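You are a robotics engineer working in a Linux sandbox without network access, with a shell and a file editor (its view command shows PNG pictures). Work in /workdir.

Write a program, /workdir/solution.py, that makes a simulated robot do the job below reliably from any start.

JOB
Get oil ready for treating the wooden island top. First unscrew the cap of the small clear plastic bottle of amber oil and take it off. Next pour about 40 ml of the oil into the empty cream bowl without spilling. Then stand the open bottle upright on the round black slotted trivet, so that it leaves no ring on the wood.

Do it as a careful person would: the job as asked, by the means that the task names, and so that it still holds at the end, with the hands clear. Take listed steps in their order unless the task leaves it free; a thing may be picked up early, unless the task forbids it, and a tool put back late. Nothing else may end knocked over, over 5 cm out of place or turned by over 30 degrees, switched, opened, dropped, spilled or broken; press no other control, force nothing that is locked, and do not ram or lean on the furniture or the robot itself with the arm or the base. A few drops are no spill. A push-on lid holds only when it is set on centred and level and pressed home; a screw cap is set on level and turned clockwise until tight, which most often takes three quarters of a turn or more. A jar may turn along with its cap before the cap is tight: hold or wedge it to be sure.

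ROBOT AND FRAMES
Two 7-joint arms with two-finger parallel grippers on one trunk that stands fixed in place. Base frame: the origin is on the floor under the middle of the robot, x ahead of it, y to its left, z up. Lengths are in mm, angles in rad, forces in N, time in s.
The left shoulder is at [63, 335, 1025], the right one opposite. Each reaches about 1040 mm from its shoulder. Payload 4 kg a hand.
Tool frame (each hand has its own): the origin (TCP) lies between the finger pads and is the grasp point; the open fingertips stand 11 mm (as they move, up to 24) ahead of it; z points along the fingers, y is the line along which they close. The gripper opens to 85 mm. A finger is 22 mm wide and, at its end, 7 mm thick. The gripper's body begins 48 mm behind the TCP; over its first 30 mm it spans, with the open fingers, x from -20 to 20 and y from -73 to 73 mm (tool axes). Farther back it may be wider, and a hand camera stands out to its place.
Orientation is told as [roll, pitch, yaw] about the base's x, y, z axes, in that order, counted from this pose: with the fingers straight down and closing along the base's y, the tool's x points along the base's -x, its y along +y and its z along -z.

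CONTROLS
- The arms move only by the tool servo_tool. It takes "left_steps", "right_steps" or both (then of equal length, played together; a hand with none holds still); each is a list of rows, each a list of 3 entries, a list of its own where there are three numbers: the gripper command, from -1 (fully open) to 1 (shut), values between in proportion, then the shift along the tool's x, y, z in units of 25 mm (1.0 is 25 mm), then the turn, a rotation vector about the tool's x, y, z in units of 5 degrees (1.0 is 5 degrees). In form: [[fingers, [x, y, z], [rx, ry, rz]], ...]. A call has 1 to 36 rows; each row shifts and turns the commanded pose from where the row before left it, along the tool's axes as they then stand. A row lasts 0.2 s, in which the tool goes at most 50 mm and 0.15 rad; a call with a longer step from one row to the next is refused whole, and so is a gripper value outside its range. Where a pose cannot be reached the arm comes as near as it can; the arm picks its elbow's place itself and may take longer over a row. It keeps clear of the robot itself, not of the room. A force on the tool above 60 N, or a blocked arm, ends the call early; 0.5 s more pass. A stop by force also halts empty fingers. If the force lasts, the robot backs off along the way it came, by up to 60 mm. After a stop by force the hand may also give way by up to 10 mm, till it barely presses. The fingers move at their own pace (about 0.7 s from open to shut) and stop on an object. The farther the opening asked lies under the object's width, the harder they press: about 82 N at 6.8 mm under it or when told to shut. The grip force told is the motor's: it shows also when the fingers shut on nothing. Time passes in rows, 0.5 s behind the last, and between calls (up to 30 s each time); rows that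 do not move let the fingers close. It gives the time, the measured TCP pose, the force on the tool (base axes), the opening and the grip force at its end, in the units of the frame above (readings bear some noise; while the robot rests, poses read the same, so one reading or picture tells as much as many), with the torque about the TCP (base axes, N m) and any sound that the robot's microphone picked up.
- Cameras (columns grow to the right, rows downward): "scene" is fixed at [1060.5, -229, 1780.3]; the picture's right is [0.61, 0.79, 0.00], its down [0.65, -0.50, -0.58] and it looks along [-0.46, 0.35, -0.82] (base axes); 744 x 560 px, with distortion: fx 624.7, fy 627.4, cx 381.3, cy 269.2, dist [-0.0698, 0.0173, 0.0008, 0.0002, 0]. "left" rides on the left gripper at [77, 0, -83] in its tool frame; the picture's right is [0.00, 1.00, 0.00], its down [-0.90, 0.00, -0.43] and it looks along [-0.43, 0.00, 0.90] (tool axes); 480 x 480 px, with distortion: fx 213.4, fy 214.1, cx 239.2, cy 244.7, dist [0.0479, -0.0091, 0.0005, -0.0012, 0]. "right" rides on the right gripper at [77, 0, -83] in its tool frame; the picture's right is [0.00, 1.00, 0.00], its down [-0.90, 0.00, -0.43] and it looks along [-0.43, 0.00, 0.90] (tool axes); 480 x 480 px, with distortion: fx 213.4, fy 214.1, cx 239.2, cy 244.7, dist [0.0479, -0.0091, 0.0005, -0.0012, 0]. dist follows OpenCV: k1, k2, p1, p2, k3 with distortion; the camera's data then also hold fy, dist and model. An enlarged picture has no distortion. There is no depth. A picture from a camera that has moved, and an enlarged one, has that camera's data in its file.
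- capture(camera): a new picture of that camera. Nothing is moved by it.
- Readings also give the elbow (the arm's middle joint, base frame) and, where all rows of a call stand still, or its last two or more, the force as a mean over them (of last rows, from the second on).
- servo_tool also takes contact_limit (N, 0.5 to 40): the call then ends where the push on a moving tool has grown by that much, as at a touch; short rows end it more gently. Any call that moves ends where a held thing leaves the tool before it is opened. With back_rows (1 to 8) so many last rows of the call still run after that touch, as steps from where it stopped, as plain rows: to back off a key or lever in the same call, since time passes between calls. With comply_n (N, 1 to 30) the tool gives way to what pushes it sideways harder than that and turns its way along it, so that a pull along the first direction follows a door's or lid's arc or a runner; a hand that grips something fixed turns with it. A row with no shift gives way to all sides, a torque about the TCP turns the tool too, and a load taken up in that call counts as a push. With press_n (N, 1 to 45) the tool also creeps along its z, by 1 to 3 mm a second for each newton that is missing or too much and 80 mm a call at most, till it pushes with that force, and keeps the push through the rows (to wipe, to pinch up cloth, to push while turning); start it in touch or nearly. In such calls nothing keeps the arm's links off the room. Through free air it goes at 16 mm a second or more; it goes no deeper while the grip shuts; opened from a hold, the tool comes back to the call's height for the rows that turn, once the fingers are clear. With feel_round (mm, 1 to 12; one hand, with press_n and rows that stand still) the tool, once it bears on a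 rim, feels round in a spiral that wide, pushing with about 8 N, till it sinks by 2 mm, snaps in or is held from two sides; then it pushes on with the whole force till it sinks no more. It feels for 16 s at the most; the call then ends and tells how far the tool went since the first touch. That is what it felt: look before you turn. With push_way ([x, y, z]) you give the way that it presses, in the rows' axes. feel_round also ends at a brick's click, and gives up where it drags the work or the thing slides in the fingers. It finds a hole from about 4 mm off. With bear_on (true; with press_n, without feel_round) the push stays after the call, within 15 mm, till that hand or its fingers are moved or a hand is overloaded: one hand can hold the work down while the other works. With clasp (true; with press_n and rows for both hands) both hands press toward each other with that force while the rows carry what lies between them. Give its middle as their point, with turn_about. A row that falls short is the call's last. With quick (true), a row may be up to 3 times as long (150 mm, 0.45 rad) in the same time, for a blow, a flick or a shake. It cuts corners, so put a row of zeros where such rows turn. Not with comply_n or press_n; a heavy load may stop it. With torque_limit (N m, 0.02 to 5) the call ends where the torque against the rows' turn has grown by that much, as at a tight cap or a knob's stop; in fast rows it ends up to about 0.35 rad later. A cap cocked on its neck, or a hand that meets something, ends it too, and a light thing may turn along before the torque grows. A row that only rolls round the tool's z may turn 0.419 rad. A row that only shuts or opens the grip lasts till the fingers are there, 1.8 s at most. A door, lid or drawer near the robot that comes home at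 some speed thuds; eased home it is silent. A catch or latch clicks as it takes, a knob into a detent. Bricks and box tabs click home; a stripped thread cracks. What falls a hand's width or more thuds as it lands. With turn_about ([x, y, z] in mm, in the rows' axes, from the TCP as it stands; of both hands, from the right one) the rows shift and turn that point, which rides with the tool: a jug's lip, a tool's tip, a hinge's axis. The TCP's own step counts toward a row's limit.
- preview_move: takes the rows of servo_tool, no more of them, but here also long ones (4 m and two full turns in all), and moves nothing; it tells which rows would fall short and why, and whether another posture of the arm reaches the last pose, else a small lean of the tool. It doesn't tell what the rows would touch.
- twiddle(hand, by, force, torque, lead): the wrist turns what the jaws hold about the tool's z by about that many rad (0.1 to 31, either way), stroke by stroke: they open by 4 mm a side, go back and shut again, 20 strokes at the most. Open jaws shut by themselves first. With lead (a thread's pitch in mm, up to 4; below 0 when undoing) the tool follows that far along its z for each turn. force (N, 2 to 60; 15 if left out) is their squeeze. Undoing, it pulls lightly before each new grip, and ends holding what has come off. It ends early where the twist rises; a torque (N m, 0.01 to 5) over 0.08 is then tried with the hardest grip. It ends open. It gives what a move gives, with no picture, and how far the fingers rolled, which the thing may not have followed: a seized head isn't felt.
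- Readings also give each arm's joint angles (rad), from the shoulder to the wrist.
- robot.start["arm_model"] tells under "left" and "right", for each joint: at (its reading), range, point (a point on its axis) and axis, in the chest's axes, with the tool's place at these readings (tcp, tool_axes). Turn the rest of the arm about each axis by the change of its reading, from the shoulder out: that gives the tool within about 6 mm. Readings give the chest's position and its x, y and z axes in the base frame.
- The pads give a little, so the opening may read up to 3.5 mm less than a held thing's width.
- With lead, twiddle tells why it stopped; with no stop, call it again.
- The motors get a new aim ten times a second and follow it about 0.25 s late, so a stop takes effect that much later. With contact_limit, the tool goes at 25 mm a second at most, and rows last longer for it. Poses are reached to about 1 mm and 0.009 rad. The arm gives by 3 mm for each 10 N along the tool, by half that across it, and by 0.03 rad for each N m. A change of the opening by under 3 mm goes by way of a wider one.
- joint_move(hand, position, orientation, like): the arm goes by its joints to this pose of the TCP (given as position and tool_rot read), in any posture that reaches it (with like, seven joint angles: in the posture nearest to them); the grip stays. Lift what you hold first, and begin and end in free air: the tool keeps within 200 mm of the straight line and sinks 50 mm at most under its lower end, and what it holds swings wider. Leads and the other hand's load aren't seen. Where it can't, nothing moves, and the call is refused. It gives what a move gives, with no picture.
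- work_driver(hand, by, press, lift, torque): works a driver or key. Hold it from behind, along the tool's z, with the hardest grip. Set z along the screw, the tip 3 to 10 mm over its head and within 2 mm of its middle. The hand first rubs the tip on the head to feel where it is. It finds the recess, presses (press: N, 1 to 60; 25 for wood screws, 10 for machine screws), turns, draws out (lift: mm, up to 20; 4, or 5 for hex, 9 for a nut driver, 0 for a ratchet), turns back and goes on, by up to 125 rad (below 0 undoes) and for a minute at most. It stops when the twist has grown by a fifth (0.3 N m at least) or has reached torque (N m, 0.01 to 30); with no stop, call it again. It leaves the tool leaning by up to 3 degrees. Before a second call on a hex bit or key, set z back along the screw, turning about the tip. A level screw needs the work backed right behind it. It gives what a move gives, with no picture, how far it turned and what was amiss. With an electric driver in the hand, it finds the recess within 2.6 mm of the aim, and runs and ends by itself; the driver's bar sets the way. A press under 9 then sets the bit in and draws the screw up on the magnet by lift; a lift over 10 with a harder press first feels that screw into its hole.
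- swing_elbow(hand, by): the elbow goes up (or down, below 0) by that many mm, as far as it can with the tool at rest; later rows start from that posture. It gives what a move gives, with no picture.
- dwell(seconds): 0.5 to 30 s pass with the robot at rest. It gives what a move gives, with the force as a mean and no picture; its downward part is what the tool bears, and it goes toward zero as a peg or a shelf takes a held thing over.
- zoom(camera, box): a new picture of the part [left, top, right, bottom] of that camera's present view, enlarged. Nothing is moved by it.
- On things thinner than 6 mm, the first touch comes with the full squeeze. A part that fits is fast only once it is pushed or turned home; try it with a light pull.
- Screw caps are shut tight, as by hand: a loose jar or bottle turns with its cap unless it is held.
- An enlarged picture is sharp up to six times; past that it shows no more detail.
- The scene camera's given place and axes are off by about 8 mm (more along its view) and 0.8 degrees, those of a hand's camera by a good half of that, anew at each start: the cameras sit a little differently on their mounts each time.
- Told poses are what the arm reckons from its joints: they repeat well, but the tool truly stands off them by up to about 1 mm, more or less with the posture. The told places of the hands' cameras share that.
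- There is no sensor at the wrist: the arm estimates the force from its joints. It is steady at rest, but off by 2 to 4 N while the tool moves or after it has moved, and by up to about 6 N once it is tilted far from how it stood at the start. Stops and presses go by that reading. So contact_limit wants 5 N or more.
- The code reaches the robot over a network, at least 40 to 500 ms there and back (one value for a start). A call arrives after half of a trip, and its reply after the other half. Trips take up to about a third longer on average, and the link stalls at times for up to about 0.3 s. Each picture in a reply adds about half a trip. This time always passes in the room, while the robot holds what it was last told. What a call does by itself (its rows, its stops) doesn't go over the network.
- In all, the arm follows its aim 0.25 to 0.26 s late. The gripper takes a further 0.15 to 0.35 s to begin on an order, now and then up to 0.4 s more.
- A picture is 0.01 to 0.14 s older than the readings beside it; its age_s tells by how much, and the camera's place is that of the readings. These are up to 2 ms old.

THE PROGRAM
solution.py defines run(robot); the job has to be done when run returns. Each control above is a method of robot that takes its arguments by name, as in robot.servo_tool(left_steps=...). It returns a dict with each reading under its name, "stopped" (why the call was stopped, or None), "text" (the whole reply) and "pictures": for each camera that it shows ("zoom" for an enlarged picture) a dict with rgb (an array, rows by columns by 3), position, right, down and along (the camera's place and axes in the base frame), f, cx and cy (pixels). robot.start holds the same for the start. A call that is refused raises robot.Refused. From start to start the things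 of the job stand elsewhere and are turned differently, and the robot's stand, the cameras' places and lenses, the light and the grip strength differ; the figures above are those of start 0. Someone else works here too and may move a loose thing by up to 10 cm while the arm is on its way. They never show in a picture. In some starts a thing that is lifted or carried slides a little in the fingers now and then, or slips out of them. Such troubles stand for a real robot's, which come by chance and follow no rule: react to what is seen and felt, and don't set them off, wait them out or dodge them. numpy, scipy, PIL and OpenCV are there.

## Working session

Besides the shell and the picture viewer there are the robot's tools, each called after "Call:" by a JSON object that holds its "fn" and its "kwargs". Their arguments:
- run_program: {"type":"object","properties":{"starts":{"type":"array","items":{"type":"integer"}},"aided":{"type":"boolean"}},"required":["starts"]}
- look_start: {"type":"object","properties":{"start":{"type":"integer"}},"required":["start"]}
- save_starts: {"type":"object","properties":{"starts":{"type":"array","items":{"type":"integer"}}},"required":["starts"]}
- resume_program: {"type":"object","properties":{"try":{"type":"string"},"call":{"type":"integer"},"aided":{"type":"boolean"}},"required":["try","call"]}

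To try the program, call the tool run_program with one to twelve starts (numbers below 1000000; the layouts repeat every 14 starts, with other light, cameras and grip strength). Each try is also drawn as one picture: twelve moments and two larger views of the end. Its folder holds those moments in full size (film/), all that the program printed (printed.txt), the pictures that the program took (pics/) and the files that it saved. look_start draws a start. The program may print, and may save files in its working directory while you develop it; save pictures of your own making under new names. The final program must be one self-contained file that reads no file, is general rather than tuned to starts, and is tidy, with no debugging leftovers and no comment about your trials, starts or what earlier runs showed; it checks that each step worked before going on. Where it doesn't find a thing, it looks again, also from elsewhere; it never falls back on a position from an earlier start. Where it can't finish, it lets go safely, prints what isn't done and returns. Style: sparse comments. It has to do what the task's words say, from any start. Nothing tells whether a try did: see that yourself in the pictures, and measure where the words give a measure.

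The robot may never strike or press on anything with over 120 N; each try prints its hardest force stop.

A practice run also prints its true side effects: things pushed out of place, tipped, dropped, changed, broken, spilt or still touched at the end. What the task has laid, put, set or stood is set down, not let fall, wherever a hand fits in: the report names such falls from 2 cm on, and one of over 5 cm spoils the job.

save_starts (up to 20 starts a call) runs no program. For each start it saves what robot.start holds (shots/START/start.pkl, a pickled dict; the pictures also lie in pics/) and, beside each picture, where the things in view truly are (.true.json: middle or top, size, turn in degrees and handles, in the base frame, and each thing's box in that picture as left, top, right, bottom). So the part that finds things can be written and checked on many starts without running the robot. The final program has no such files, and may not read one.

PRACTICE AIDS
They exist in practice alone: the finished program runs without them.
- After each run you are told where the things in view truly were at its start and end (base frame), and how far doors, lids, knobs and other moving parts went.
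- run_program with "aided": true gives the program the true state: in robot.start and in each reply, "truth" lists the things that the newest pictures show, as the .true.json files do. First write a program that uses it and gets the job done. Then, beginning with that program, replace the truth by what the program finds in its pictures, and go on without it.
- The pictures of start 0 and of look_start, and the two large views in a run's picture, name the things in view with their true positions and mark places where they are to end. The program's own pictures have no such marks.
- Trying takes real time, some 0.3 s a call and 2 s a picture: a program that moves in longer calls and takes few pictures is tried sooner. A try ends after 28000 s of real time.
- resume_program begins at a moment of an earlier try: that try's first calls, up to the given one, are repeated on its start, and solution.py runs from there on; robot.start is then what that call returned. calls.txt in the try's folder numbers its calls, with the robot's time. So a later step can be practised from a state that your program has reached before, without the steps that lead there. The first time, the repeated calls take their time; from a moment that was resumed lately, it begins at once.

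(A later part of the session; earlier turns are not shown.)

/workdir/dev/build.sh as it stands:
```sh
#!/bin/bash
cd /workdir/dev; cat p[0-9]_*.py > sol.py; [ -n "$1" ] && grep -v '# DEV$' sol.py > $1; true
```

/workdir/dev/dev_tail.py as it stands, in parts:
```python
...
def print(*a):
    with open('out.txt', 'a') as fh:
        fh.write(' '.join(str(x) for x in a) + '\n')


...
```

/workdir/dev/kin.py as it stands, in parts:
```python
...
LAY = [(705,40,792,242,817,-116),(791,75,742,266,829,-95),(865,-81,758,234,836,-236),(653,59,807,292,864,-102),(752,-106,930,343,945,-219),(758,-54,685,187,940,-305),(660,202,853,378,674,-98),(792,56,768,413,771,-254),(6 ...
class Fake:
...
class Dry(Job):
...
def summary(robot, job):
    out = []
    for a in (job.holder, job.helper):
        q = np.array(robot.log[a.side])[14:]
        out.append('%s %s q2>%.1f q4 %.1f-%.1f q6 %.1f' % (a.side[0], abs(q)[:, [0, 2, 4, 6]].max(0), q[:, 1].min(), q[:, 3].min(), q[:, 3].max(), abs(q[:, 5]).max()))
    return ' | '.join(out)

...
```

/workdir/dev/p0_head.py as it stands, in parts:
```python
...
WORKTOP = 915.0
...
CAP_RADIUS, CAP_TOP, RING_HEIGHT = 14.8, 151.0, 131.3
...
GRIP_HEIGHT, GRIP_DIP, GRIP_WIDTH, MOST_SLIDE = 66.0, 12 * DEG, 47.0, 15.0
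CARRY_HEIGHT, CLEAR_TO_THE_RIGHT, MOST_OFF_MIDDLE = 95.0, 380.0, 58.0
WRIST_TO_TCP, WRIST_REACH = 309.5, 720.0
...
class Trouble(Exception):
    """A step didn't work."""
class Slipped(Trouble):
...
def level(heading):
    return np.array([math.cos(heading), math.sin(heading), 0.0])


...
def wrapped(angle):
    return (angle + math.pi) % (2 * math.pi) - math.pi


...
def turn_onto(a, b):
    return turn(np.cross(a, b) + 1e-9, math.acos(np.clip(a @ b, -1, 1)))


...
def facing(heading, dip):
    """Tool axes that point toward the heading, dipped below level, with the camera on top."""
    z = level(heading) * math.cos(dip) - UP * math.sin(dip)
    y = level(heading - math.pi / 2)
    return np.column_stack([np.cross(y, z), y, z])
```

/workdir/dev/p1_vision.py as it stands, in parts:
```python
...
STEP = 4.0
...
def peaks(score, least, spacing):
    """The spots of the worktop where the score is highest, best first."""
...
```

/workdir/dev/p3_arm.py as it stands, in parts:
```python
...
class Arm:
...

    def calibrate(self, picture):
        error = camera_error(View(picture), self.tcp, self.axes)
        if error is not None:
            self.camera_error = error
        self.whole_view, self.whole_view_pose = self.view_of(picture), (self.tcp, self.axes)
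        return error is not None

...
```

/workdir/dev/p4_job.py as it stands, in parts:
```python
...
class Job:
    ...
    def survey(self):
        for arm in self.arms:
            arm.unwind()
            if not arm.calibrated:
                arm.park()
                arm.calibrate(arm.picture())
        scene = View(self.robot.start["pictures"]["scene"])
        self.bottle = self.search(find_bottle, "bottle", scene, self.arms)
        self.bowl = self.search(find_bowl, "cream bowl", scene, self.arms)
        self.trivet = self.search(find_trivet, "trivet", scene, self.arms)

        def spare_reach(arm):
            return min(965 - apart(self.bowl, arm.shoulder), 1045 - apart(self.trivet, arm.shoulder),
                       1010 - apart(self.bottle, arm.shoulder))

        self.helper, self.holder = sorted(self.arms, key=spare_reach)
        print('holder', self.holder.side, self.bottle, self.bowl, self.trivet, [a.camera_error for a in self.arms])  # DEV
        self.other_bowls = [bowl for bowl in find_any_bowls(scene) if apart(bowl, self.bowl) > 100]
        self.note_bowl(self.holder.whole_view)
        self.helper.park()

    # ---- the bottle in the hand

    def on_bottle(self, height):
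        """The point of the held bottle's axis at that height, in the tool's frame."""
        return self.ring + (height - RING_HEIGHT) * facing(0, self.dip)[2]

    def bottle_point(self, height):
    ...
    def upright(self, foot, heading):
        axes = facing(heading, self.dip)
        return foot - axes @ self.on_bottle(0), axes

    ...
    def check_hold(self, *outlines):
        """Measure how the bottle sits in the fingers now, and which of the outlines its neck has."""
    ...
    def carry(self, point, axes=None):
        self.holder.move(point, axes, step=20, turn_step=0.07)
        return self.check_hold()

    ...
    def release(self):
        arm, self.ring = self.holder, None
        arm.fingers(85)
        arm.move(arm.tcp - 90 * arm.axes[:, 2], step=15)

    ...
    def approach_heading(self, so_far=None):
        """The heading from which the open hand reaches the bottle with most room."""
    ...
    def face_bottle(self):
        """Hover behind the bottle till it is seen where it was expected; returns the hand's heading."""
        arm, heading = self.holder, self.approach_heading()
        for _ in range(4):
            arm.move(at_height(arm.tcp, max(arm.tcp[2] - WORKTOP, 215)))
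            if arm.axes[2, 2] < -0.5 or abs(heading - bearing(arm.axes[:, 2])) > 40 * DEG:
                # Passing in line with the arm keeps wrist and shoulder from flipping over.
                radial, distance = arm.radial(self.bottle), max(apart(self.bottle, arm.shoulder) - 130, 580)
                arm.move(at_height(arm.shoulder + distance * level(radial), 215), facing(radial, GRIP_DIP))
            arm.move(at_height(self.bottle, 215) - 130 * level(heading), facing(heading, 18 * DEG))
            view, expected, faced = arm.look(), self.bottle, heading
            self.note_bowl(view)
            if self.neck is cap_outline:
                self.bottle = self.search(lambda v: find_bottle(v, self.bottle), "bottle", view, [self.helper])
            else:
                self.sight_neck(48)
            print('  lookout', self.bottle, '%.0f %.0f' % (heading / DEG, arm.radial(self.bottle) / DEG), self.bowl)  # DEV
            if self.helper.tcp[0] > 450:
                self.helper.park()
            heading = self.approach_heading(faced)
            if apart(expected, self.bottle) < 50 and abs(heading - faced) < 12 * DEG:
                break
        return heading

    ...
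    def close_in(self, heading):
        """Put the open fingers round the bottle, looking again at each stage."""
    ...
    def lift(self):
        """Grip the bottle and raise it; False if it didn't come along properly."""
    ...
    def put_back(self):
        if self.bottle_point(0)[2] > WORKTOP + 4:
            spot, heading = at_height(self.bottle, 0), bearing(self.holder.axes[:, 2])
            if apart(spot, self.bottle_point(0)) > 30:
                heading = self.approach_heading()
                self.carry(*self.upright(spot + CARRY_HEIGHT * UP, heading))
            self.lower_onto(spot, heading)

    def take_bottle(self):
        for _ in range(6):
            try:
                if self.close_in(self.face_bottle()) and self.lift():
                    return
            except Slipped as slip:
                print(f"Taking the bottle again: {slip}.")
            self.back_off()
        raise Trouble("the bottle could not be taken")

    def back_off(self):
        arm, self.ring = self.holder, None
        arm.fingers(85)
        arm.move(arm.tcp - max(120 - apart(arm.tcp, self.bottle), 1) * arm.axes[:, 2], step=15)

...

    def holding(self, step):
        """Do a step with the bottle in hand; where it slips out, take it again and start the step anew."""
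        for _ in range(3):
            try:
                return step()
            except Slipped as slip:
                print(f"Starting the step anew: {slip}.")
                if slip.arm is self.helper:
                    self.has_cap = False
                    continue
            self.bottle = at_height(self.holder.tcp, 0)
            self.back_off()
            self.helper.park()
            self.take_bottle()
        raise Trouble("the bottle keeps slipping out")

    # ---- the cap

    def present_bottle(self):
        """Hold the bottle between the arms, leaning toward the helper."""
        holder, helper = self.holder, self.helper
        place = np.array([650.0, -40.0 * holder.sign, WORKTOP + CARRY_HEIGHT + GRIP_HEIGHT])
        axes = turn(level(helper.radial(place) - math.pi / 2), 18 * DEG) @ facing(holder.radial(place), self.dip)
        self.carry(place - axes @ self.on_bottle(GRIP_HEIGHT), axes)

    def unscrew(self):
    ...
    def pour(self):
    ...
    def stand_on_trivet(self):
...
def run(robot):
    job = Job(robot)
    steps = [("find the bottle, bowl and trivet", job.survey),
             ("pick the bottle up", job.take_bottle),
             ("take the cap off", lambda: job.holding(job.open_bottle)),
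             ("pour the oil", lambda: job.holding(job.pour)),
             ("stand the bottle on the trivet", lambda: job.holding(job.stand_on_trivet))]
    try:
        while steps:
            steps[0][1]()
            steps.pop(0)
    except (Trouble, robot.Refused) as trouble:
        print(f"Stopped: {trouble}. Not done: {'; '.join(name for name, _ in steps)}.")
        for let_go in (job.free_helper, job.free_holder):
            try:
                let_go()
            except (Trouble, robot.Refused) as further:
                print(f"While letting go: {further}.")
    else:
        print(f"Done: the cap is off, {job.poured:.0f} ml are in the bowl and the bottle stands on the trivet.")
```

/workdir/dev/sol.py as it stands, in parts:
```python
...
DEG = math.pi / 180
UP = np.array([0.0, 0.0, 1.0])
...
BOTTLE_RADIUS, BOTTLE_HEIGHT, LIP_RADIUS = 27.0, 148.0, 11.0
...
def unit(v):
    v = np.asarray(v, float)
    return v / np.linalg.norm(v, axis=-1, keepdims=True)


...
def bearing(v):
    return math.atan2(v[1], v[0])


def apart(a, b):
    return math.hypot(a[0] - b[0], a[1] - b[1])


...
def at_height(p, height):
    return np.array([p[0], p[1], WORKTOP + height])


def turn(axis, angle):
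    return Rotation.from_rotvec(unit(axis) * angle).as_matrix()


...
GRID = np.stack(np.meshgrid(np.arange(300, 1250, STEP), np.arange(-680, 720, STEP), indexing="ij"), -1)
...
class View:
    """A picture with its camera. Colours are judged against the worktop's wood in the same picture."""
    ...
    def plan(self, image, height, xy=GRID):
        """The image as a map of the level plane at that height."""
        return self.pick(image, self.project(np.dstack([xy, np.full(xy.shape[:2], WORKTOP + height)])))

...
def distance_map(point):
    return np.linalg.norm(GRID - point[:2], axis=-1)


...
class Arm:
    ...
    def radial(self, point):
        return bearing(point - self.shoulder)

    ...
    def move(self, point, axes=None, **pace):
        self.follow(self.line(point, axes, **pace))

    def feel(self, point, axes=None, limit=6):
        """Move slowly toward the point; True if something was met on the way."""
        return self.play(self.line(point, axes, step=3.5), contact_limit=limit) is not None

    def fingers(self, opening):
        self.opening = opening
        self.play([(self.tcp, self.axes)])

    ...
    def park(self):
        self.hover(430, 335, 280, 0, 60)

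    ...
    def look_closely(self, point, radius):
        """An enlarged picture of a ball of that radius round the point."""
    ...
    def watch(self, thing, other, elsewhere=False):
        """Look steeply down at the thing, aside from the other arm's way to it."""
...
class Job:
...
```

View /tmp/m.png

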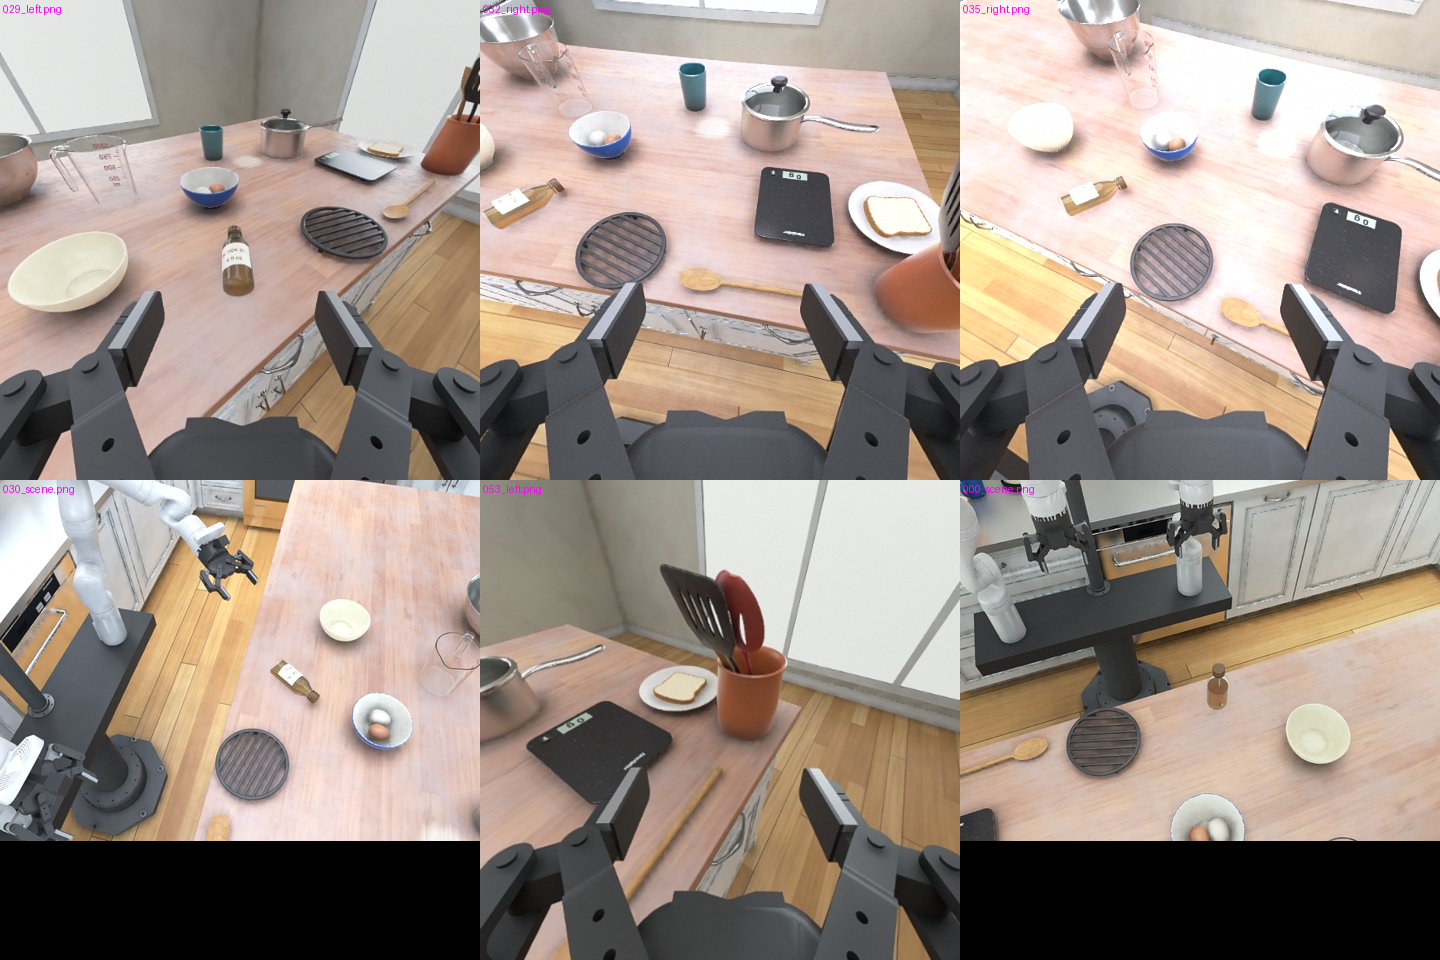

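```bash
cd /workdir/dev; cp p4_job.py p4_job.bak_a; cp p1_vision.py p1_vision.bak_a; python3 - <<'E'
s=open('p1_vision.py').read()
s=s.rstrip('\n')+'''


def find_fallen_bottle(views, near):
    """The foot of the capped bottle and the heading of its cap, if all views show it lying on its side."""
    feet, headings = GRID[distance_map(near) < 200][None], np.arange(0, 360, 5) * DEG
    scores = np.ones((len(headings), feet.shape[1]))
    for view in views:
        brown, wood = view.brown(), view.wood()

        def mean(image, alongs, acrosses):
            offsets = np.array(list(itertools.product(alongs, acrosses))) @ turn(UP, -heading)[:2, :2]
            return view.plan(image, BOTTLE_RADIUS, feet + offsets[:, None]).mean(0)

        for score, heading in zip(scores, headings):
            score *= (mean(brown, (133, 140, 147), (-9, 0, 9)) * (1 - mean(wood, (4, 30, 60, 90), (-22, 0, 22)))
                      * (1 - mean(brown, (168, -22), (-9, 0, 9))) * mean(wood, (10, 50, 90), (-48, 48))
                      * (1 - mean(brown, (133, 147), (-28, 28))))
    best, foot = np.unravel_index(scores.argmax(), scores.shape)
    print('  fallen', feet[0, foot], headings[best] / DEG, '%.2f' % scores.max())  # DEV
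    return (at_height(feet[0, foot], BOTTLE_RADIUS), headings[best]) if scores.max() > 0.15 else None
'''
open('p1_vision.py','w').write(s)
E
./build.sh; cat > t_fall.py <<'E'
import json, sys, time, numpy as np
from PIL import Image
from sol import *
def load(p):
    d=json.load(open(p+'.json')); d=d.get('camera_data',d); d['rgb']=np.array(Image.open(p+'.png').convert('RGB')); return View(d)
r='/workdir/runs/032_start104/pics/'
print(open(r+'029_left.json').read()[:300])
for names in (['029_left'],['032_right'],['035_right'],['038_right'],['030_scene'],['029_left','032_right'],['029_left','035_right'],['029_left','038_right'],['009_left'],['009_left','000_scene']):
    t=time.time(); print(names); find_fallen_bottle([load(r+n) for n in names], np.array([660,202,915.])); 
print(time.time()-t, 'truth foot', np.array([741,148])-74*unit([57,-39]), bearing([57,-39])/DEG)
E
python3 t_fall.py
```

```text
{"position": [512.9, 315.1, 1227.7], "right": [-0.6073, -0.7944, -0.0027], "down": [-0.5427, 0.4174, -0.7288], "along": [0.5802, -0.4412, -0.6847], "f": 213.4, "cx": 239.2, "cy": 244.7, "fy": 214.1, "dist": [0.0479, -0.0091, 0.0005, -0.0012, 0], "model": "radial", "age_s": 0.032}
['029_left']
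  fallen [772. 100.] 135.0 0.50
['032_right']
  fallen [692. 196.] 315.0 0.69
['035_right']
  fallen [688. 188.] 320.0 0.75
['038_right']
  fallen [684. 184.] 325.0 0.85
['030_scene']
  fallen [684. 200.] 325.0 0.94
['029_left', '032_right']
  fallen [676. 176.] 330.0 0.16
['029_left', '035_right']
  fallen [676. 180.] 330.0 0.15
['029_left', '038_right']
  fallen [680. 192.] 325.0 0.23
['009_left']
  fallen [664. 196.] 320.0 0.51
['009_left', '000_scene']
  fallen [556. 268.] 325.0 0.03
2.8209357261657715 truth foot [679.92726267 189.78660975] -34.38034472384487
```

```bash
cd /workdir/dev; cp p1_vision.bak_a p1_vision.py; python3 - <<'E'
s=open('p1_vision.py').read()
s=s.rstrip('\n')+'''


def find_fallen_bottle(views, near):
    """The foot of the capped bottle and the heading of its cap, if the views agree that it lies on its side."""
    brown = np.min([view.plan(view.brown(), BOTTLE_RADIUS) for view in views], axis=0)
    wood = np.max([view.plan(view.wood(), BOTTLE_RADIUS) for view in views], axis=0)

    def mean(plan, start, end, inner, outer):
        kernel = ((along > start) & (along < end) & (abs(across) >= inner) & (abs(across) < outer)).astype(np.float32)
        return cv2.filter2D(plan, -1, kernel / kernel.sum())

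    found = []
    for heading in np.arange(0, 360, 4) * DEG:
        along, across = np.tensordot(turn(UP, -heading)[:2, :2], STEP * np.mgrid[-44:45, -44:45], 1)
        score = (mean(brown, 132, 151, 0, 14) * (1 - mean(wood, 0, 97, 0, 27)) * mean(wood, 0, 97, 32, 44)
                 * mean(wood, 120, 172, 22, 36) * (1 - mean(brown, -20, -4, 0, 27)) * (distance_map(near) < 200))
        found += [(score.max(), foot, heading) for foot in peaks(score, 0.25, 400)]
    print('  fallen', max(found, key=lambda f: f[0], default=None))  # DEV
    return max(found, key=lambda option: option[0])[1:] if found else None
'''
open('p1_vision.py','w').write(s)
E
./build.sh; sed -i 's/^print(open.*$/np.set_printoptions(precision=1,suppress=True)/' t_fall.py; python3 t_fall.py
```

```text
['029_left']
  fallen (np.float32(0.42485923), array([796., 124., 915.]), np.float64(2.652900463031381))
['032_right']
  fallen (np.float32(0.499486), array([676., 176., 915.]), np.float64(5.724679946541401))
['035_right']
  fallen (np.float32(0.46715778), array([680., 184., 915.]), np.float64(5.654866776461628))
['038_right']
  fallen (np.float32(0.57234764), array([676., 176., 915.]), np.float64(5.724679946541401))
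['030_scene']
  fallen (np.float32(0.78305966), array([684., 208., 915.]), np.float64(5.654866776461628))
['029_left', '032_right']
  fallen (np.float32(0.25640506), array([684., 192., 915.]), np.float64(5.654866776461628))
['029_left', '035_right']
  fallen None
['029_left', '038_right']
  fallen (np.float32(0.33963674), array([680., 188., 915.]), np.float64(5.724679946541401))
['009_left']
  fallen (np.float32(0.5826176), array([788., 104., 915.]), np.float64(2.5132741228718345))
['009_left', '000_scene']
  fallen None
2.133732795715332 truth foot [679.9 189.8] -34.38034472384487
```

```bash
cd /workdir/dev; python3 - <<'E'
s=open('p4_job.py').read()
a=s.index("    def take_bottle(self):"); b=s.index("    def back_off(self):")
s=s[:a]+'''    def take_bottle(self):
        for _ in range(6):
            if self.close_in(self.face_bottle()) and self.lift():
                return
            self.back_off()
        raise Trouble("the bottle could not be taken")

'''+s[b:]
a=s.index("    def holding(self, step):"); b=s.index("    # ---- the cap\n")
s=s[:a]+'''    def pass_back(self):
        """Stand the bottle on its place and leave it to the other hand."""
        self.put_back()
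        self.release()
        self.holder.move(at_height(self.holder.tcp, 230))
        self.holder.park()
        self.holder, self.helper = self.helper, self.holder

    def holding(self, step):
        """Do a step with the bottle in hand; where it slips out, take it again and start the step anew."""
        for attempt in range(5):
            try:
                if self.ring is None:
                    if attempt and self.neck is cap_outline:
                        self.stand_up_if_fallen()
                    self.take_bottle()
                return step()
            except Slipped as slip:
                print(f"Starting the step anew: {slip}.")
                if slip.arm is self.helper and self.ring is not None:
                    self.has_cap = False
                    continue
            self.bottle = at_height(self.holder.tcp, 0)
            self.back_off()
            self.helper.park()
        raise Trouble("the bottle keeps slipping out")

    # ---- a fallen bottle

    def stand_up_if_fallen(self):
        arm = self.holder
        arm.move(at_height(arm.tcp, 215))
        arm.move(at_height(self.bottle, 215) - 60 * level(arm.radial(self.bottle)), facing(arm.radial(self.bottle), 35 * DEG))
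        self.helper.watch(self.bottle, arm)
        fallen = find_fallen_bottle([a.look_closely(self.bottle + 50 * level(arm.radial(self.bottle)), 220) for a in self.arms], self.bottle)
        self.helper.park()
        if fallen:
            self.pick_up_fallen(*fallen)
            self.hand_over()
            self.carry(*self.upright(at_height(self.bottle, CARRY_HEIGHT), self.approach_heading()))
            self.pass_back()

    def pick_up_fallen(self, foot, heading):
        arm, axes = self.holder, facing(heading, FALLEN_DIP)
        if abs(wrapped(heading - arm.radial(foot))) > 80 * DEG:
            raise Trouble("the fallen bottle lies the wrong way round")
        self.bottle = foot + FALLEN_GRIP * level(heading)
        grip = at_height(self.bottle, BOTTLE_RADIUS + 3)
        arm.move(grip + 150 * UP - 40 * level(heading), axes)
        arm.move(grip + 50 * UP, step=20)
        if arm.feel(grip, limit=10):
            raise Trouble("the fingers can't get round the fallen bottle")
        arm.fingers(GRIP_WIDTH)
        if arm.width < GRIP_WIDTH + 2:
            raise Slipped(arm)
        arm.move(grip + 130 * UP, step=12)

    def hand_over(self):
        """Pass the bottle, held by its foot, to the other hand, which takes it by its middle."""
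        giver, taker = self.holder, self.helper
        giver.move(np.array([640.0, 0.0, WORKTOP + 200]), facing(-giver.sign * 40 * DEG, 0), step=20, turn_step=0.07)
        axis = giver.axes @ facing(0, -FALLEN_DIP)[2]
        axes = turn_onto(UP, axis) @ facing(giver.sign * 50 * DEG, GRIP_DIP)
        grip = giver.tcp + (GRIP_HEIGHT + 10 - FALLEN_GRIP) * axis
        taker.move(grip - 130 * axes[:, 2], axes)
        taker.move(grip, axes, step=12)
        taker.fingers(GRIP_WIDTH)
        if taker.width < GRIP_WIDTH + 2:
            raise Trouble("the bottle could not be handed over")
        self.holder, self.helper = taker, giver
        self.ring, self.dip = (RING_HEIGHT - GRIP_HEIGHT - 10) * facing(0, GRIP_DIP)[2], GRIP_DIP
        giver.fingers(85)
        giver.move(giver.tcp - 100 * giver.axes[:, 2], step=15)
        giver.park()
        self.check_hold()

'''+s[b:]
s=s.replace('''        self.helper.park()
        self.put_back()
        self.release()
        self.holder.move(at_height(self.holder.tcp, 230))
        self.holder.park()
        self.holder, self.helper = self.helper, self.holder
        self.take_bottle()
''','''        self.helper.park()
        self.pass_back()
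        self.take_bottle()
''')
s=s.replace('''             ("pick the bottle up", job.take_bottle),
''','')
open('p4_job.py','w').write(s)
s=open('p0_head.py').read()
s=s.replace("CARRY_HEIGHT, CLEAR_TO","FALLEN_GRIP, FALLEN_DIP = 28.0, 35 * DEG\nCARRY_HEIGHT, CLEAR_TO")
open('p0_head.py','w').write(s)
E
./build.sh; cat > kin_fall.py <<'E'
from kin import *
import kin
def go(lay, dh):
    robot = Fake(); job = Dry(robot); robot.job = job
    job.truth = {n: at_height(lay[2 * i:2 * i + 2], 0) for i, n in enumerate(('bottle', 'cream bowl', 'trivet'))}
    msg=''
    with contextlib.redirect_stdout(io.StringIO()):
        try:
            job.survey(); job.take_bottle()
            h = bearing(job.holder.axes[:, 2]) + dh * DEG
            sol.find_fallen_bottle = lambda v, near: (at_height(near, 0) + 25 * level(h), h)
            job.bottle = at_height(job.holder.tcp, 0); job.back_off(); job.helper.park()
            job.stand_up_if_fallen(); job.truth['bottle'] = job.bottle.copy()
            job.holding(job.open_bottle); job.pour(); job.stand_on_trivet()
        except (Trouble, Fake.Refused) as t:
            import traceback
            msg = str(t) + ' ' + ' '.join(f.name for f in traceback.extract_tb(t.__traceback__)[1:4])
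    return robot, job, msg
def f(a):
    i, dh = a
    robot, job, msg = go(np.array(LAY[i], float), dh)
    return '%d %d %s %s' % (i, dh, summary(robot, job), msg)
if __name__ == '__main__':
    import multiprocessing
    for l in multiprocessing.Pool().map(f, [(i, dh) for i in range(14) for dh in (-35, 0, 35)]): print(l)
E
python3 kin_fall.py; python3 kin.py | head -5
```

```text
0 -35 l [2.8 2.8 0.9 2.1] q2>-1.6 q4 1.2-2.4 q6 1.7 | r [2.  1.7 3.1 3.1] q2>-0.3 q4 0.6-2.2 q6 1.7 
0 0 l [1.1 1.5 3.1 3. ] q2>-0.3 q4 1.3-2.4 q6 1.5 | r [2.  1.7 3.1 3.1] q2>-0.3 q4 0.6-2.1 q6 1.7 
0 35 l [1.3 1.2 1.1 1.2] q2>-0.4 q4 1.3-2.4 q6 1.5 | r [2.  1.7 3.1 3.1] q2>-0.3 q4 0.6-2.0 q6 1.7 
1 -35 l [3.1 3.1 1.  2.1] q2>-1.6 q4 0.9-2.4 q6 1.7 | r [2.1 1.8 3.1 3.1] q2>-0.3 q4 0.6-2.0 q6 1.7 
1 0 l [1.3 1.5 3.1 3.1] q2>-0.3 q4 1.2-2.4 q6 1.5 | r [2.1 1.8 3.1 3.1] q2>-0.3 q4 0.6-2.0 q6 1.7 
1 35 l [1.2 1.  1.  1. ] q2>-0.5 q4 0.9-2.4 q6 1.5 | r [2.1 1.8 3.1 3.1] q2>-0.3 q4 0.6-2.0 q6 1.7 
2 -35 l [0.5 0.4 0.2 0.8] q2>0.1 q4 0.0-1.7 q6 1.5 | r [0.6 0.3 0.6 0.8] q2>-0.3 q4 1.5-1.7 q6 1.5 the left arm fell short of [ 871.  -92. 1095.] stand_up_if_fallen pick_up_fallen move
2 0 l [0.5 0.1 0.1 0.1] q2>0.1 q4 0.0-1.7 q6 1.5 | r [0.6 0.3 0.6 0.8] q2>-0.3 q4 1.5-1.7 q6 1.5 the left arm fell short of [ 912. -105. 1075.] stand_up_if_fallen pick_up_fallen move
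2 35 l [0.7 0.7 0.1 0.8] q2>0.1 q4 0.0-1.7 q6 1.5 | r [0.6 0.3 0.6 0.8] q2>-0.3 q4 1.5-1.7 q6 1.5 the left arm fell short of [ 878.  -79. 1095.] stand_up_if_fallen pick_up_fallen move
3 -35 l [1.1 0.7 3.1 3.1] q2>-0.3 q4 1.2-2.4 q6 1.5 | r [0.6 0.6 2.7 2.8] q2>-0.3 q4 1.5-2.3 q6 1.5 the left arm fell short of [ 572.   56. 1130.] holding take_bottle face_bottle
3 0 l [1.1 0.7 3.1 3.1] q2>-0.3 q4 1.4-2.4 q6 1.5 | r [1.1 0.7 3.1 3.1] q2>-0.3 q4 1.5-2.3 q6 1.5 the left arm fell short of [ 582.   76. 1130.] holding take_bottle face_bottle
3 35 l [1.2 1.4 3.1 3.1] q2>-0.1 q4 1.4-2.4 q6 1.5 | r [0.6 0.2 0.1 0.1] q2>-0.3 q4 1.5-1.9 q6 1.5 the left arm fell short of [ 640.    0. 1115.] stand_up_if_fallen hand_over move
4 -35 l [3.  3.1 0.8 2.6] q2>-1.7 q4 0.4-2.4 q6 1.5 | r [2.3 1.8 3.1 3.1] q2>-0.7 q4 0.6-2.2 q6 1.7 
4 0 l [2.8 3.1 3.1 3.1] q2>-0.5 q4 0.9-2.4 q6 1.5 | r [0.8 0.7 3.  3. ] q2>-0.3 q4 1.5-2.1 q6 1.5 the left arm fell short of [ 687.  -64. 1130.] holding take_bottle face_bottle
4 35 l [1.2 1.  1.  1.1] q2>-0.4 q4 0.4-2.4 q6 1.5 | r [2.3 1.8 3.1 3.1] q2>-0.7 q4 0.6-2.1 q6 1.7 
5 -35 r [1.2 1.  1.2 1. ] q2>-0.5 q4 1.1-2.4 q6 1.4 | l [1.  1.  3.1 3.1] q2>-0.3 q4 0.6-2.1 q6 1.7 
5 0 r [1.1 1.5 3.1 3.1] q2>-0.3 q4 1.3-2.4 q6 1.3 | l [1.1 1.  3.1 3.1] q2>-0.3 q4 0.6-2.1 q6 1.7 
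5 35 r [3.  3.1 0.7 1.4] q2>-1.0 q4 1.0-2.4 q6 1.3 | l [3.1 1.8 3.1 2.8] q2>-0.7 q4 0.7-2.0 q6 1.8 the left arm fell short of [ 613.   58. 1202.] holding open_bottle unscrew
6 -35 r [3.1 3.1 3.1 3.1] q2>-0.3 q4 1.5-2.1 q6 1.5 | l [0.6 0.4 3.  3. ] q2>-0.3 q4 1.3-2.4 q6 1.5 the right arm fell short of [ 430. -335. 1195.] stand_up_if_fallen pass_back park
6 0 l [0.9 0.7 3.1 3.1] q2>-0.3 q4 1.4-2.4 q6 1.5 | r [1.3 0.8 3.  2.7] q2>-0.4 q4 1.5-2.0 q6 1.5 the left arm fell short of [ 624.  190. 1130.] holding take_bottle face_bottle
6 35 l [0.9 1.4 3.1 3.1] q2>-0.1 q4 1.4-2.4 q6 1.5 | r [0.6 0.2 0.1 0.1] q2>-0.3 q4 1.5-1.8 q6 1.5 the left arm fell short of [ 640.    0. 1115.] stand_up_if_fallen hand_over move
7 -35 l [3.  3.1 0.9 2.2] q2>-1.7 q4 0.9-2.4 q6 1.7 | r [1.3 1.2 3.1 3.1] q2>-0.3 q4 0.6-2.0 q6 1.7 
7 0 l [1.4 1.5 3.1 3.1] q2>-0.3 q4 1.1-2.4 q6 1.5 | r [1.3 1.2 3.1 3.1] q2>-0.3 q4 0.6-2.0 q6 1.7 
7 35 l [1.2 1.  1.2 1. ] q2>-0.5 q4 0.9-2.4 q6 1.5 | r [1.3 1.2 3.1 3.1] q2>-0.3 q4 0.6-2.0 q6 1.7 
8 -35 l [2.8 3.1 1.3 2.2] q2>-1.7 q4 1.0-2.4 q6 1.7 | r [0.6 0.6 2.6 2.8] q2>-0.3 q4 0.6-2.3 q6 1.7 
8 0 l [1.3 1.2 3.1 3.1] q2>-0.3 q4 1.4-2.4 q6 1.5 | r [1.1 1.3 3.1 3.1] q2>-0.3 q4 0.6-2.3 q6 1.7 the right arm fell short of [ 741.  175. 1186.] pour locate watch
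8 35 l [0.9 1.3 3.1 2.7] q2>-0.1 q4 1.4-2.4 q6 1.5 | r [0.6 0.2 0.1 0.1] q2>-0.3 q4 1.5-2.0 q6 1.5 the left arm fell short of [ 640.    0. 1115.] stand_up_if_fallen hand_over move
9 -35 l [1.3 0.6 3.1 3.1] q2>-0.3 q4 1.3-2.4 q6 1.5 | r [0.6 0.6 1.9 2.9] q2>-0.6 q4 1.5-2.4 q6 1.5 the left arm fell short of [ 490.  -58. 1130.] holding take_bottle face_bottle
9 0 l [1.3 0.6 3.1 3.1] q2>-0.3 q4 1.4-2.4 q6 1.5 | r [0.6 0.6 1.9 2.9] q2>-0.6 q4 1.5-2.3 q6 1.5 the left arm fell short of [ 504.  -42. 1130.] holding take_bottle face_bottle
9 35 l [1.  1.4 3.1 3.1] q2>-0.1 q4 1.4-2.3 q6 1.5 | r [0.6 0.2 0.1 0.2] q2>-0.6 q4 1.5-2.2 q6 1.5 the left arm fell short of [ 640.    0. 1115.] stand_up_if_fallen hand_over move
10 -35 l [1.1 1.  2.8 3. ] q2>-0.3 q4 1.4-2.4 q6 1.5 | r [1.2 1.  3.1 3.1] q2>-0.3 q4 0.6-2.0 q6 1.7 
10 0 l [1.1 0.8 3.1 3.1] q2>-0.3 q4 1.4-2.4 q6 1.5 | r [1.  0.6 3.  2.9] q2>-0.3 q4 1.5-2.0 q6 1.5 the left arm fell short of [ 623.  187. 1130.] holding take_bottle face_bottle
10 35 l [1.1 0.8 3.1 3.1] q2>-0.3 q4 1.2-2.4 q6 1.5 | r [1.1 0.6 3.  2.9] q2>-0.3 q4 1.5-2.0 q6 1.5 the left arm fell short of [ 629.  208. 1130.] holding take_bottle face_bottle
11 -35 l [2.8 3.1 0.8 2. ] q2>-1.7 q4 1.0-2.4 q6 1.6 | r [0.6 0.6 2.3 2.8] q2>-0.3 q4 0.6-2.3 q6 1.7 
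11 0 l [1.  1.  3.1 3.1] q2>-0.3 q4 1.1-2.4 q6 1.5 | r [0.6 0.6 2.4 2.8] q2>-0.3 q4 0.6-2.3 q6 1.7 
11 35 l [1.6 1.4 1.2 1.7] q2>-0.3 q4 1.1-2.4 q6 1.6 | r [0.6 0.6 2.6 2.8] q2>-0.3 q4 0.6-2.3 q6 1.7 
12 -35 l [2.8 2.9 0.9 2.2] q2>-1.7 q4 1.1-2.4 q6 1.7 | r [1.4 1.3 3.1 3.1] q2>-0.3 q4 0.6-2.3 q6 1.7 
12 0 l [1.1 1.5 3.1 2.9] q2>-0.3 q4 1.1-2.4 q6 1.5 | r [1.4 1.3 3.1 3.1] q2>-0.3 q4 0.6-2.2 q6 1.7 
12 35 l [1.3 1.1 1.1 1.1] q2>-0.4 q4 1.1-2.4 q6 1.5 | r [1.4 1.3 3.1 3.1] q2>-0.3 q4 0.6-2.1 q6 1.7 
13 -35 l [1.  1.2 2.8 3. ] q2>-0.3 q4 1.0-2.4 q6 1.5 | r [2.1 1.7 3.1 3.1] q2>-0.3 q4 0.6-2.0 q6 1.7 
13 0 l [1.7 1.9 3.1 3.1] q2>-0.4 q4 1.0-2.4 q6 1.5 | r [2.1 1.7 3.1 3.1] q2>-0.3 q4 0.6-2.0 q6 1.7 
13 35 l [1.7 1.9 3.1 3.1] q2>-0.3 q4 0.3-2.4 q6 1.5 | r [2.1 1.7 3.1 3.1] q2>-0.3 q4 0.6-2.0 q6 1.7 
0 l [0.8 0.4 1.1 0.5] q2>-0.1 q4 1.3-2.4 q6 1.5 | r [0.6 0.3 0.6 2.7] q2>-0.3 q4 0.6-1.7 q6 1.7 
1 l [0.5 0.4 1.  0.7] q2>-0.0 q4 1.3-2.3 q6 1.5 | r [0.6 0.3 0.5 2.7] q2>-0.3 q4 0.6-1.7 q6 1.7 
2 l [0.6 0.2 1.  0.7] q2>0.1 q4 0.9-2.3 q6 1.5 | r [0.6 0.3 0.7 2.7] q2>-0.3 q4 0.6-1.7 q6 1.7 
3 l [0.8 0.4 1.3 0.9] q2>-0.1 q4 1.2-2.4 q6 1.5 | r [0.6 0.3 0.6 2.7] q2>-0.3 q4 0.6-1.7 q6 1.7 
4 l [0.6 0.6 0.9 1.1] q2>0.0 q4 0.4-2.1 q6 1.5 | r [0.6 0.3 0.7 2.7] q2>-0.3 q4 0.6-1.7 q6 1.7 
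```

```bash
cd /workdir/dev; python3 - <<'E'
s=open('p3_arm.py').read()
s=s.replace('''    def calibrate(self, picture):''','''    def line_up(self, thing):
        """Point at the thing in line with the arm; passing there keeps wrist and shoulder from flipping over."""
        radial, distance = self.radial(thing), max(apart(thing, self.shoulder) - 130, 580)
        self.move(at_height(self.shoulder + distance * level(radial), 215), facing(radial, GRIP_DIP))

    def calibrate(self, picture):''')
open('p3_arm.py','w').write(s)
s=open('p4_job.py').read()
s=s.replace('''                # Passing in line with the arm keeps wrist and shoulder from flipping over.
                radial, distance = arm.radial(self.bottle), max(apart(self.bottle, arm.shoulder) - 130, 580)
                arm.move(at_height(arm.shoulder + distance * level(radial), 215), facing(radial, GRIP_DIP))
''','''                arm.line_up(self.bottle)
''')
s=s.replace('''        self.holder.move(at_height(self.holder.tcp, 230))
        self.holder.park()
''','''        self.holder.move(at_height(self.holder.tcp, 230))
        self.holder.line_up(self.bottle)
        self.holder.park()
''')
a=s.index("    # ---- a fallen bottle"); b=s.index("    # ---- the cap\n")
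s=s[:a]+'''    # ---- a fallen bottle

    def stand_up_if_fallen(self):
        self.holder.move(at_height(self.holder.tcp, 215))
        self.holder.line_up(self.bottle)
        ahead = self.bottle + 50 * level(self.holder.radial(self.bottle))
        self.helper.watch(ahead, self.holder)
        fallen = find_fallen_bottle([arm.look_closely(ahead, 220) for arm in self.arms], self.bottle)
        self.helper.park()
        if fallen:
            self.pick_up_fallen(*fallen)
            self.hand_over()
            self.carry(*self.upright(at_height(self.bottle, CARRY_HEIGHT), self.approach_heading()))
            self.pass_back()

    def pick_up_fallen(self, foot, heading):
        arm, axes = self.holder, facing(heading, FALLEN_DIP)
        if abs(wrapped(heading - arm.radial(foot))) > 70 * DEG:
            raise Trouble("the fallen bottle lies the wrong way round")
        self.bottle = foot + FALLEN_GRIP * level(heading)
        grip = at_height(self.bottle, BOTTLE_RADIUS + 3)
        arm.move(at_height(self.bottle, 160) - 110 * level(heading), facing(heading, GRIP_DIP))
        arm.move(grip - 90 * axes[:, 2], axes, step=20)
        if arm.feel(grip, limit=10):
            raise Trouble("the fingers can't get round the fallen bottle")
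        arm.fingers(GRIP_WIDTH)
        if arm.width < GRIP_WIDTH + 2:
            raise Slipped(arm)
        arm.move(grip + 130 * UP - 50 * level(heading), facing(heading, GRIP_DIP), step=12)

    def hand_over(self):
        """Pass the bottle, held by its foot, to the other hand, which takes it by its middle."""
        giver, taker, place = self.holder, self.helper, np.array([720.0, 0.0, WORKTOP + 200])
        giver.move(place, facing(-giver.sign * 40 * DEG, 0), step=20, turn_step=0.07)
        axis = giver.axes @ facing(0, -FALLEN_DIP)[2]
        axes = turn_onto(UP, axis) @ facing(giver.sign * 50 * DEG, GRIP_DIP)
        grip = giver.tcp + (GRIP_HEIGHT + 10 - FALLEN_GRIP) * axis
        taker.line_up(place)
        taker.move(grip - 120 * axes[:, 2], axes)
        taker.move(grip, axes, step=12)
        taker.fingers(GRIP_WIDTH)
        if taker.width < GRIP_WIDTH + 2:
            raise Trouble("the bottle could not be handed over")
        self.holder, self.helper = taker, giver
        self.ring, self.dip = (RING_HEIGHT - GRIP_HEIGHT - 10) * facing(0, GRIP_DIP)[2], GRIP_DIP
        giver.fingers(85)
        giver.move(giver.tcp - 100 * giver.axes[:, 2], step=15)
        giver.line_up(place)
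        giver.park()
        self.check_hold()

'''+s[b:]
open('p4_job.py','w').write(s)
E
./build.sh; python3 kin_fall.py | cut -c1-200
```

```text
0 -35 l [0.8 0.4 1.8 1.3] q2>-0.2 q4 1.3-2.4 q6 1.5 | r [0.6 0.8 1.7 2.7] q2>-0.3 q4 0.6-2.2 q6 1.7 
0 0 l [0.8 0.5 1.1 0.6] q2>-0.2 q4 1.3-2.4 q6 1.5 | r [0.6 0.8 1.7 2.7] q2>-0.3 q4 0.6-2.2 q6 1.7 
0 35 l [0.9 0.4 1.7 1.2] q2>-0.2 q4 1.3-2.4 q6 1.5 | r [0.6 0.8 1.7 2.7] q2>-0.3 q4 0.6-2.2 q6 1.7 
1 -35 l [0.8 0.6 2.1 1.5] q2>-0.2 q4 1.1-2.4 q6 1.5 | r [1.  0.8 1.7 2.7] q2>-0.3 q4 0.6-2.2 q6 1.7 
1 0 l [0.7 0.4 1.  0.7] q2>-0.2 q4 1.3-2.4 q6 1.5 | r [0.9 0.8 1.7 2.7] q2>-0.3 q4 0.6-2.2 q6 1.7 
1 35 l [0.9 0.6 1.8 1.5] q2>-0.2 q4 1.1-2.3 q6 1.5 | r [0.9 0.8 1.7 2.7] q2>-0.3 q4 0.6-2.2 q6 1.7 
2 -35 l [2.  2.4 2.4 2.4] q2>0.1 q4 0.0-2.3 q6 1.5 | r [0.6 0.8 1.7 2.7] q2>-0.3 q4 0.6-2.2 q6 1.7 
2 0 l [0.8 0.4 1.1 0.8] q2>-0.2 q4 0.5-2.3 q6 1.5 | r [0.6 0.8 1.7 2.7] q2>-0.3 q4 0.6-2.2 q6 1.7 
2 35 l [1.  0.6 2.2 2.4] q2>-0.2 q4 0.0-2.3 q6 1.5 | r [0.6 0.8 1.7 2.7] q2>-0.3 q4 0.6-2.2 q6 1.7 
3 -35 l [0.8 0.4 2.  1.1] q2>-0.3 q4 1.2-2.4 q6 1.5 | r [0.6 0.8 1.7 2.7] q2>-0.3 q4 0.6-2.3 q6 1.7 
3 0 l [0.8 0.4 1.4 1. ] q2>-0.3 q4 1.2-2.4 q6 1.5 | r [0.6 0.8 1.7 2.7] q2>-0.3 q4 0.6-2.2 q6 1.7 
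3 35 l [0.8 0.4 1.3 0.9] q2>-0.3 q4 1.2-2.4 q6 1.5 | r [0.6 0.8 1.7 2.7] q2>-0.3 q4 0.6-2.2 q6 1.7 
4 -35 l [0.9 1.  3.1 2.5] q2>-0.2 q4 0.4-2.2 q6 1.5 | r [0.6 0.9 1.7 2.7] q2>-0.3 q4 0.6-2.2 q6 1.7 
4 0 l [1.2 0.9 1.1 1.2] q2>-0.2 q4 0.4-2.2 q6 1.5 | r [0.6 0.9 1.7 2.7] q2>-0.3 q4 0.6-2.2 q6 1.7 
4 35 l [1.1 0.9 1.9 1.6] q2>-0.2 q4 0.4-2.2 q6 1.5 | r [0.6 0.9 1.7 2.7] q2>-0.3 q4 0.6-2.2 q6 1.7 
5 -35 r [0.8 0.5 1.8 1.4] q2>-0.2 q4 1.2-2.2 q6 1.3 | l [1.2 0.8 1.6 2.7] q2>-0.3 q4 0.6-2.2 q6 1.7 
5 0 r [0.7 0.4 1.2 0.8] q2>-0.2 q4 1.3-2.2 q6 1.3 | l [1.1 0.8 1.6 2.7] q2>-0.3 q4 0.6-2.2 q6 1.7 
5 35 r [0.7 0.5 2.  1.4] q2>-0.2 q4 1.2-2.2 q6 1.3 | l [0.9 0.7 1.6 2.7] q2>-0.3 q4 0.6-2.2 q6 1.7 
6 -35 l [0.6 0.4 2.  1. ] q2>-0.2 q4 1.4-2.4 q6 1.6 | r [1.1 1.  3.1 3.1] q2>-0.3 q4 0.6-2.2 q6 1.7 
6 0 l [0.6 0.4 1.5 1. ] q2>-0.2 q4 1.4-2.4 q6 1.5 | r [1.1 1.  3.1 3.1] q2>-0.4 q4 0.6-2.2 q6 1.7 
6 35 l [0.6 0.4 1.5 0.9] q2>-0.2 q4 1.4-2.4 q6 1.5 | r [2.5 2.6 1.7 2.7] q2>-0.3 q4 0.6-2.2 q6 1.7 
7 -35 l [0.9 0.7 2.1 1.5] q2>-0.2 q4 1.1-2.4 q6 1.5 | r [1.  0.8 1.7 2.7] q2>-0.3 q4 0.6-2.2 q6 1.7 
7 0 l [0.7 0.5 1.2 0.6] q2>-0.2 q4 1.1-2.4 q6 1.5 | r [0.9 0.8 1.7 2.7] q2>-0.3 q4 0.6-2.2 q6 1.7 
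7 35 l [0.8 0.5 1.8 1.5] q2>-0.2 q4 1.1-2.4 q6 1.5 | r [0.9 0.8 1.7 2.7] q2>-0.3 q4 0.6-2.2 q6 1.7 
8 -35 l [0.9 0.4 2.  1.2] q2>-0.3 q4 1.0-2.4 q6 1.5 | r [0.6 0.8 1.7 2.7] q2>-0.3 q4 0.6-2.3 q6 1.7 
8 0 l [0.9 0.4 1.2 0.8] q2>-0.3 q4 1.0-2.4 q6 1.5 | r [0.6 0.8 1.7 2.7] q2>-0.3 q4 0.6-2.3 q6 1.7 
8 35 l [0.9 0.4 1.4 1. ] q2>-0.3 q4 1.0-2.4 q6 1.5 | r [0.6 0.8 1.7 2.7] q2>-0.3 q4 0.6-2.2 q6 1.7 
9 -35 l [1.  0.5 2.1 1. ] q2>-0.3 q4 1.4-2.4 q6 1.7 | r [0.6 0.8 1.7 2.7] q2>-0.5 q4 0.6-2.3 q6 1.7 
9 0 l [1.  0.5 1.7 0.9] q2>-0.3 q4 1.4-2.4 q6 1.5 | r [0.6 0.8 1.7 2.7] q2>-0.5 q4 0.6-2.3 q6 1.7 
9 35 l [1.  0.5 1.7 0.9] q2>-0.1 q4 1.4-2.5 q6 1.5 | r [0.6 0.2 0.1 0.1] q2>-0.5 q4 1.5-2.2 q6 1.5 the left arm fell short of [ 455.   33. 1075.] stand_up_if_fallen pick_up_fallen move
10 -35 l [1.1 0.4 1.4 0.8] q2>-0.2 q4 1.4-2.4 q6 1.5 | r [1.2 1.  3.1 3.1] q2>-0.4 q4 0.6-2.2 q6 1.7 
10 0 l [1.1 0.4 1.4 0.9] q2>-0.2 q4 1.4-2.4 q6 1.5 | r [1.6 1.1 1.7 2.7] q2>-0.4 q4 0.6-2.2 q6 1.7 
10 35 l [1.1 0.5 1.9 1.1] q2>-0.2 q4 1.4-2.4 q6 1.5 | r [2.6 2.6 1.7 2.7] q2>-0.3 q4 0.6-2.2 q6 1.7 
11 -35 l [1.  0.5 1.9 1.2] q2>-0.3 q4 1.1-2.4 q6 1.5 | r [0.6 0.9 1.7 2.7] q2>-0.3 q4 0.6-2.3 q6 1.7 
11 0 l [1.  0.5 0.9 1.1] q2>-0.3 q4 1.1-2.4 q6 1.5 | r [0.6 0.9 1.7 2.7] q2>-0.3 q4 0.6-2.3 q6 1.7 
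11 35 l [1.  0.5 1.6 1.2] q2>-0.3 q4 1.1-2.4 q6 1.5 | r [0.6 0.9 1.7 2.7] q2>-0.3 q4 0.6-2.3 q6 1.7 
12 -35 l [0.7 0.6 1.9 1.3] q2>-0.2 q4 1.1-2.3 q6 1.5 | r [0.6 0.8 1.7 2.7] q2>-0.3 q4 0.6-2.3 q6 1.7 
12 0 l [0.7 0.4 1.1 0.6] q2>-0.2 q4 1.1-2.3 q6 1.5 | r [0.6 0.8 1.7 2.7] q2>-0.3 q4 0.6-2.2 q6 1.7 
12 35 l [0.9 0.6 1.7 1.3] q2>-0.2 q4 1.1-2.3 q6 1.5 | r [0.6 0.8 1.7 2.7] q2>-0.3 q4 0.6-2.2 q6 1.7 
13 -35 l [0.9 0.7 1.4 1. ] q2>-0.2 q4 1.2-2.4 q6 1.5 | r [0.7 0.7 1.7 2.7] q2>-0.3 q4 0.6-2.2 q6 1.7 
13 0 l [0.9 0.6 1.7 1.6] q2>-0.2 q4 1.2-2.4 q6 1.5 | r [0.8 0.7 1.7 2.7] q2>-0.3 q4 0.6-2.2 q6 1.7 
13 35 l [0.7 0.5 1.9 1.5] q2>-0.2 q4 0.7-2.4 q6 1.5 | r [0.8 0.7 1.7 2.7] q2>-0.3 q4 0.6-2.2 q6 1.7 
```

```bash
cd /workdir/dev; cat > x_fall.py <<'E'


_lift = Job.lift
def _dropping_lift(self):
    ok = _lift(self)
    if ok and not hasattr(self, 'dropped'):
        self.dropped = True
        arm = self.holder
        p, a = arm.tcp, arm.axes
        h = bearing(a[:, 2])
        side = (int(abs(p[0])) % 3 - 1) * 12 * DEG
        arm.move(p - 70 * UP + 35 * level(h), facing(h + side, 50 * DEG))
        arm.fingers(85)
        arm.move(p, a)
        raise Slipped(arm)
    return ok
Job.lift = _dropping_lift


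def run(robot):
    job = Job(robot)
    job.survey()
    job.holding(lambda: None)
    print('END holder', job.holder.side, job.ring)
    job.put_back(); job.release()
E
./build.sh; cat sol.py x_fall.py dev_tail.py > ../solution.py
```

```text
(no output)
```

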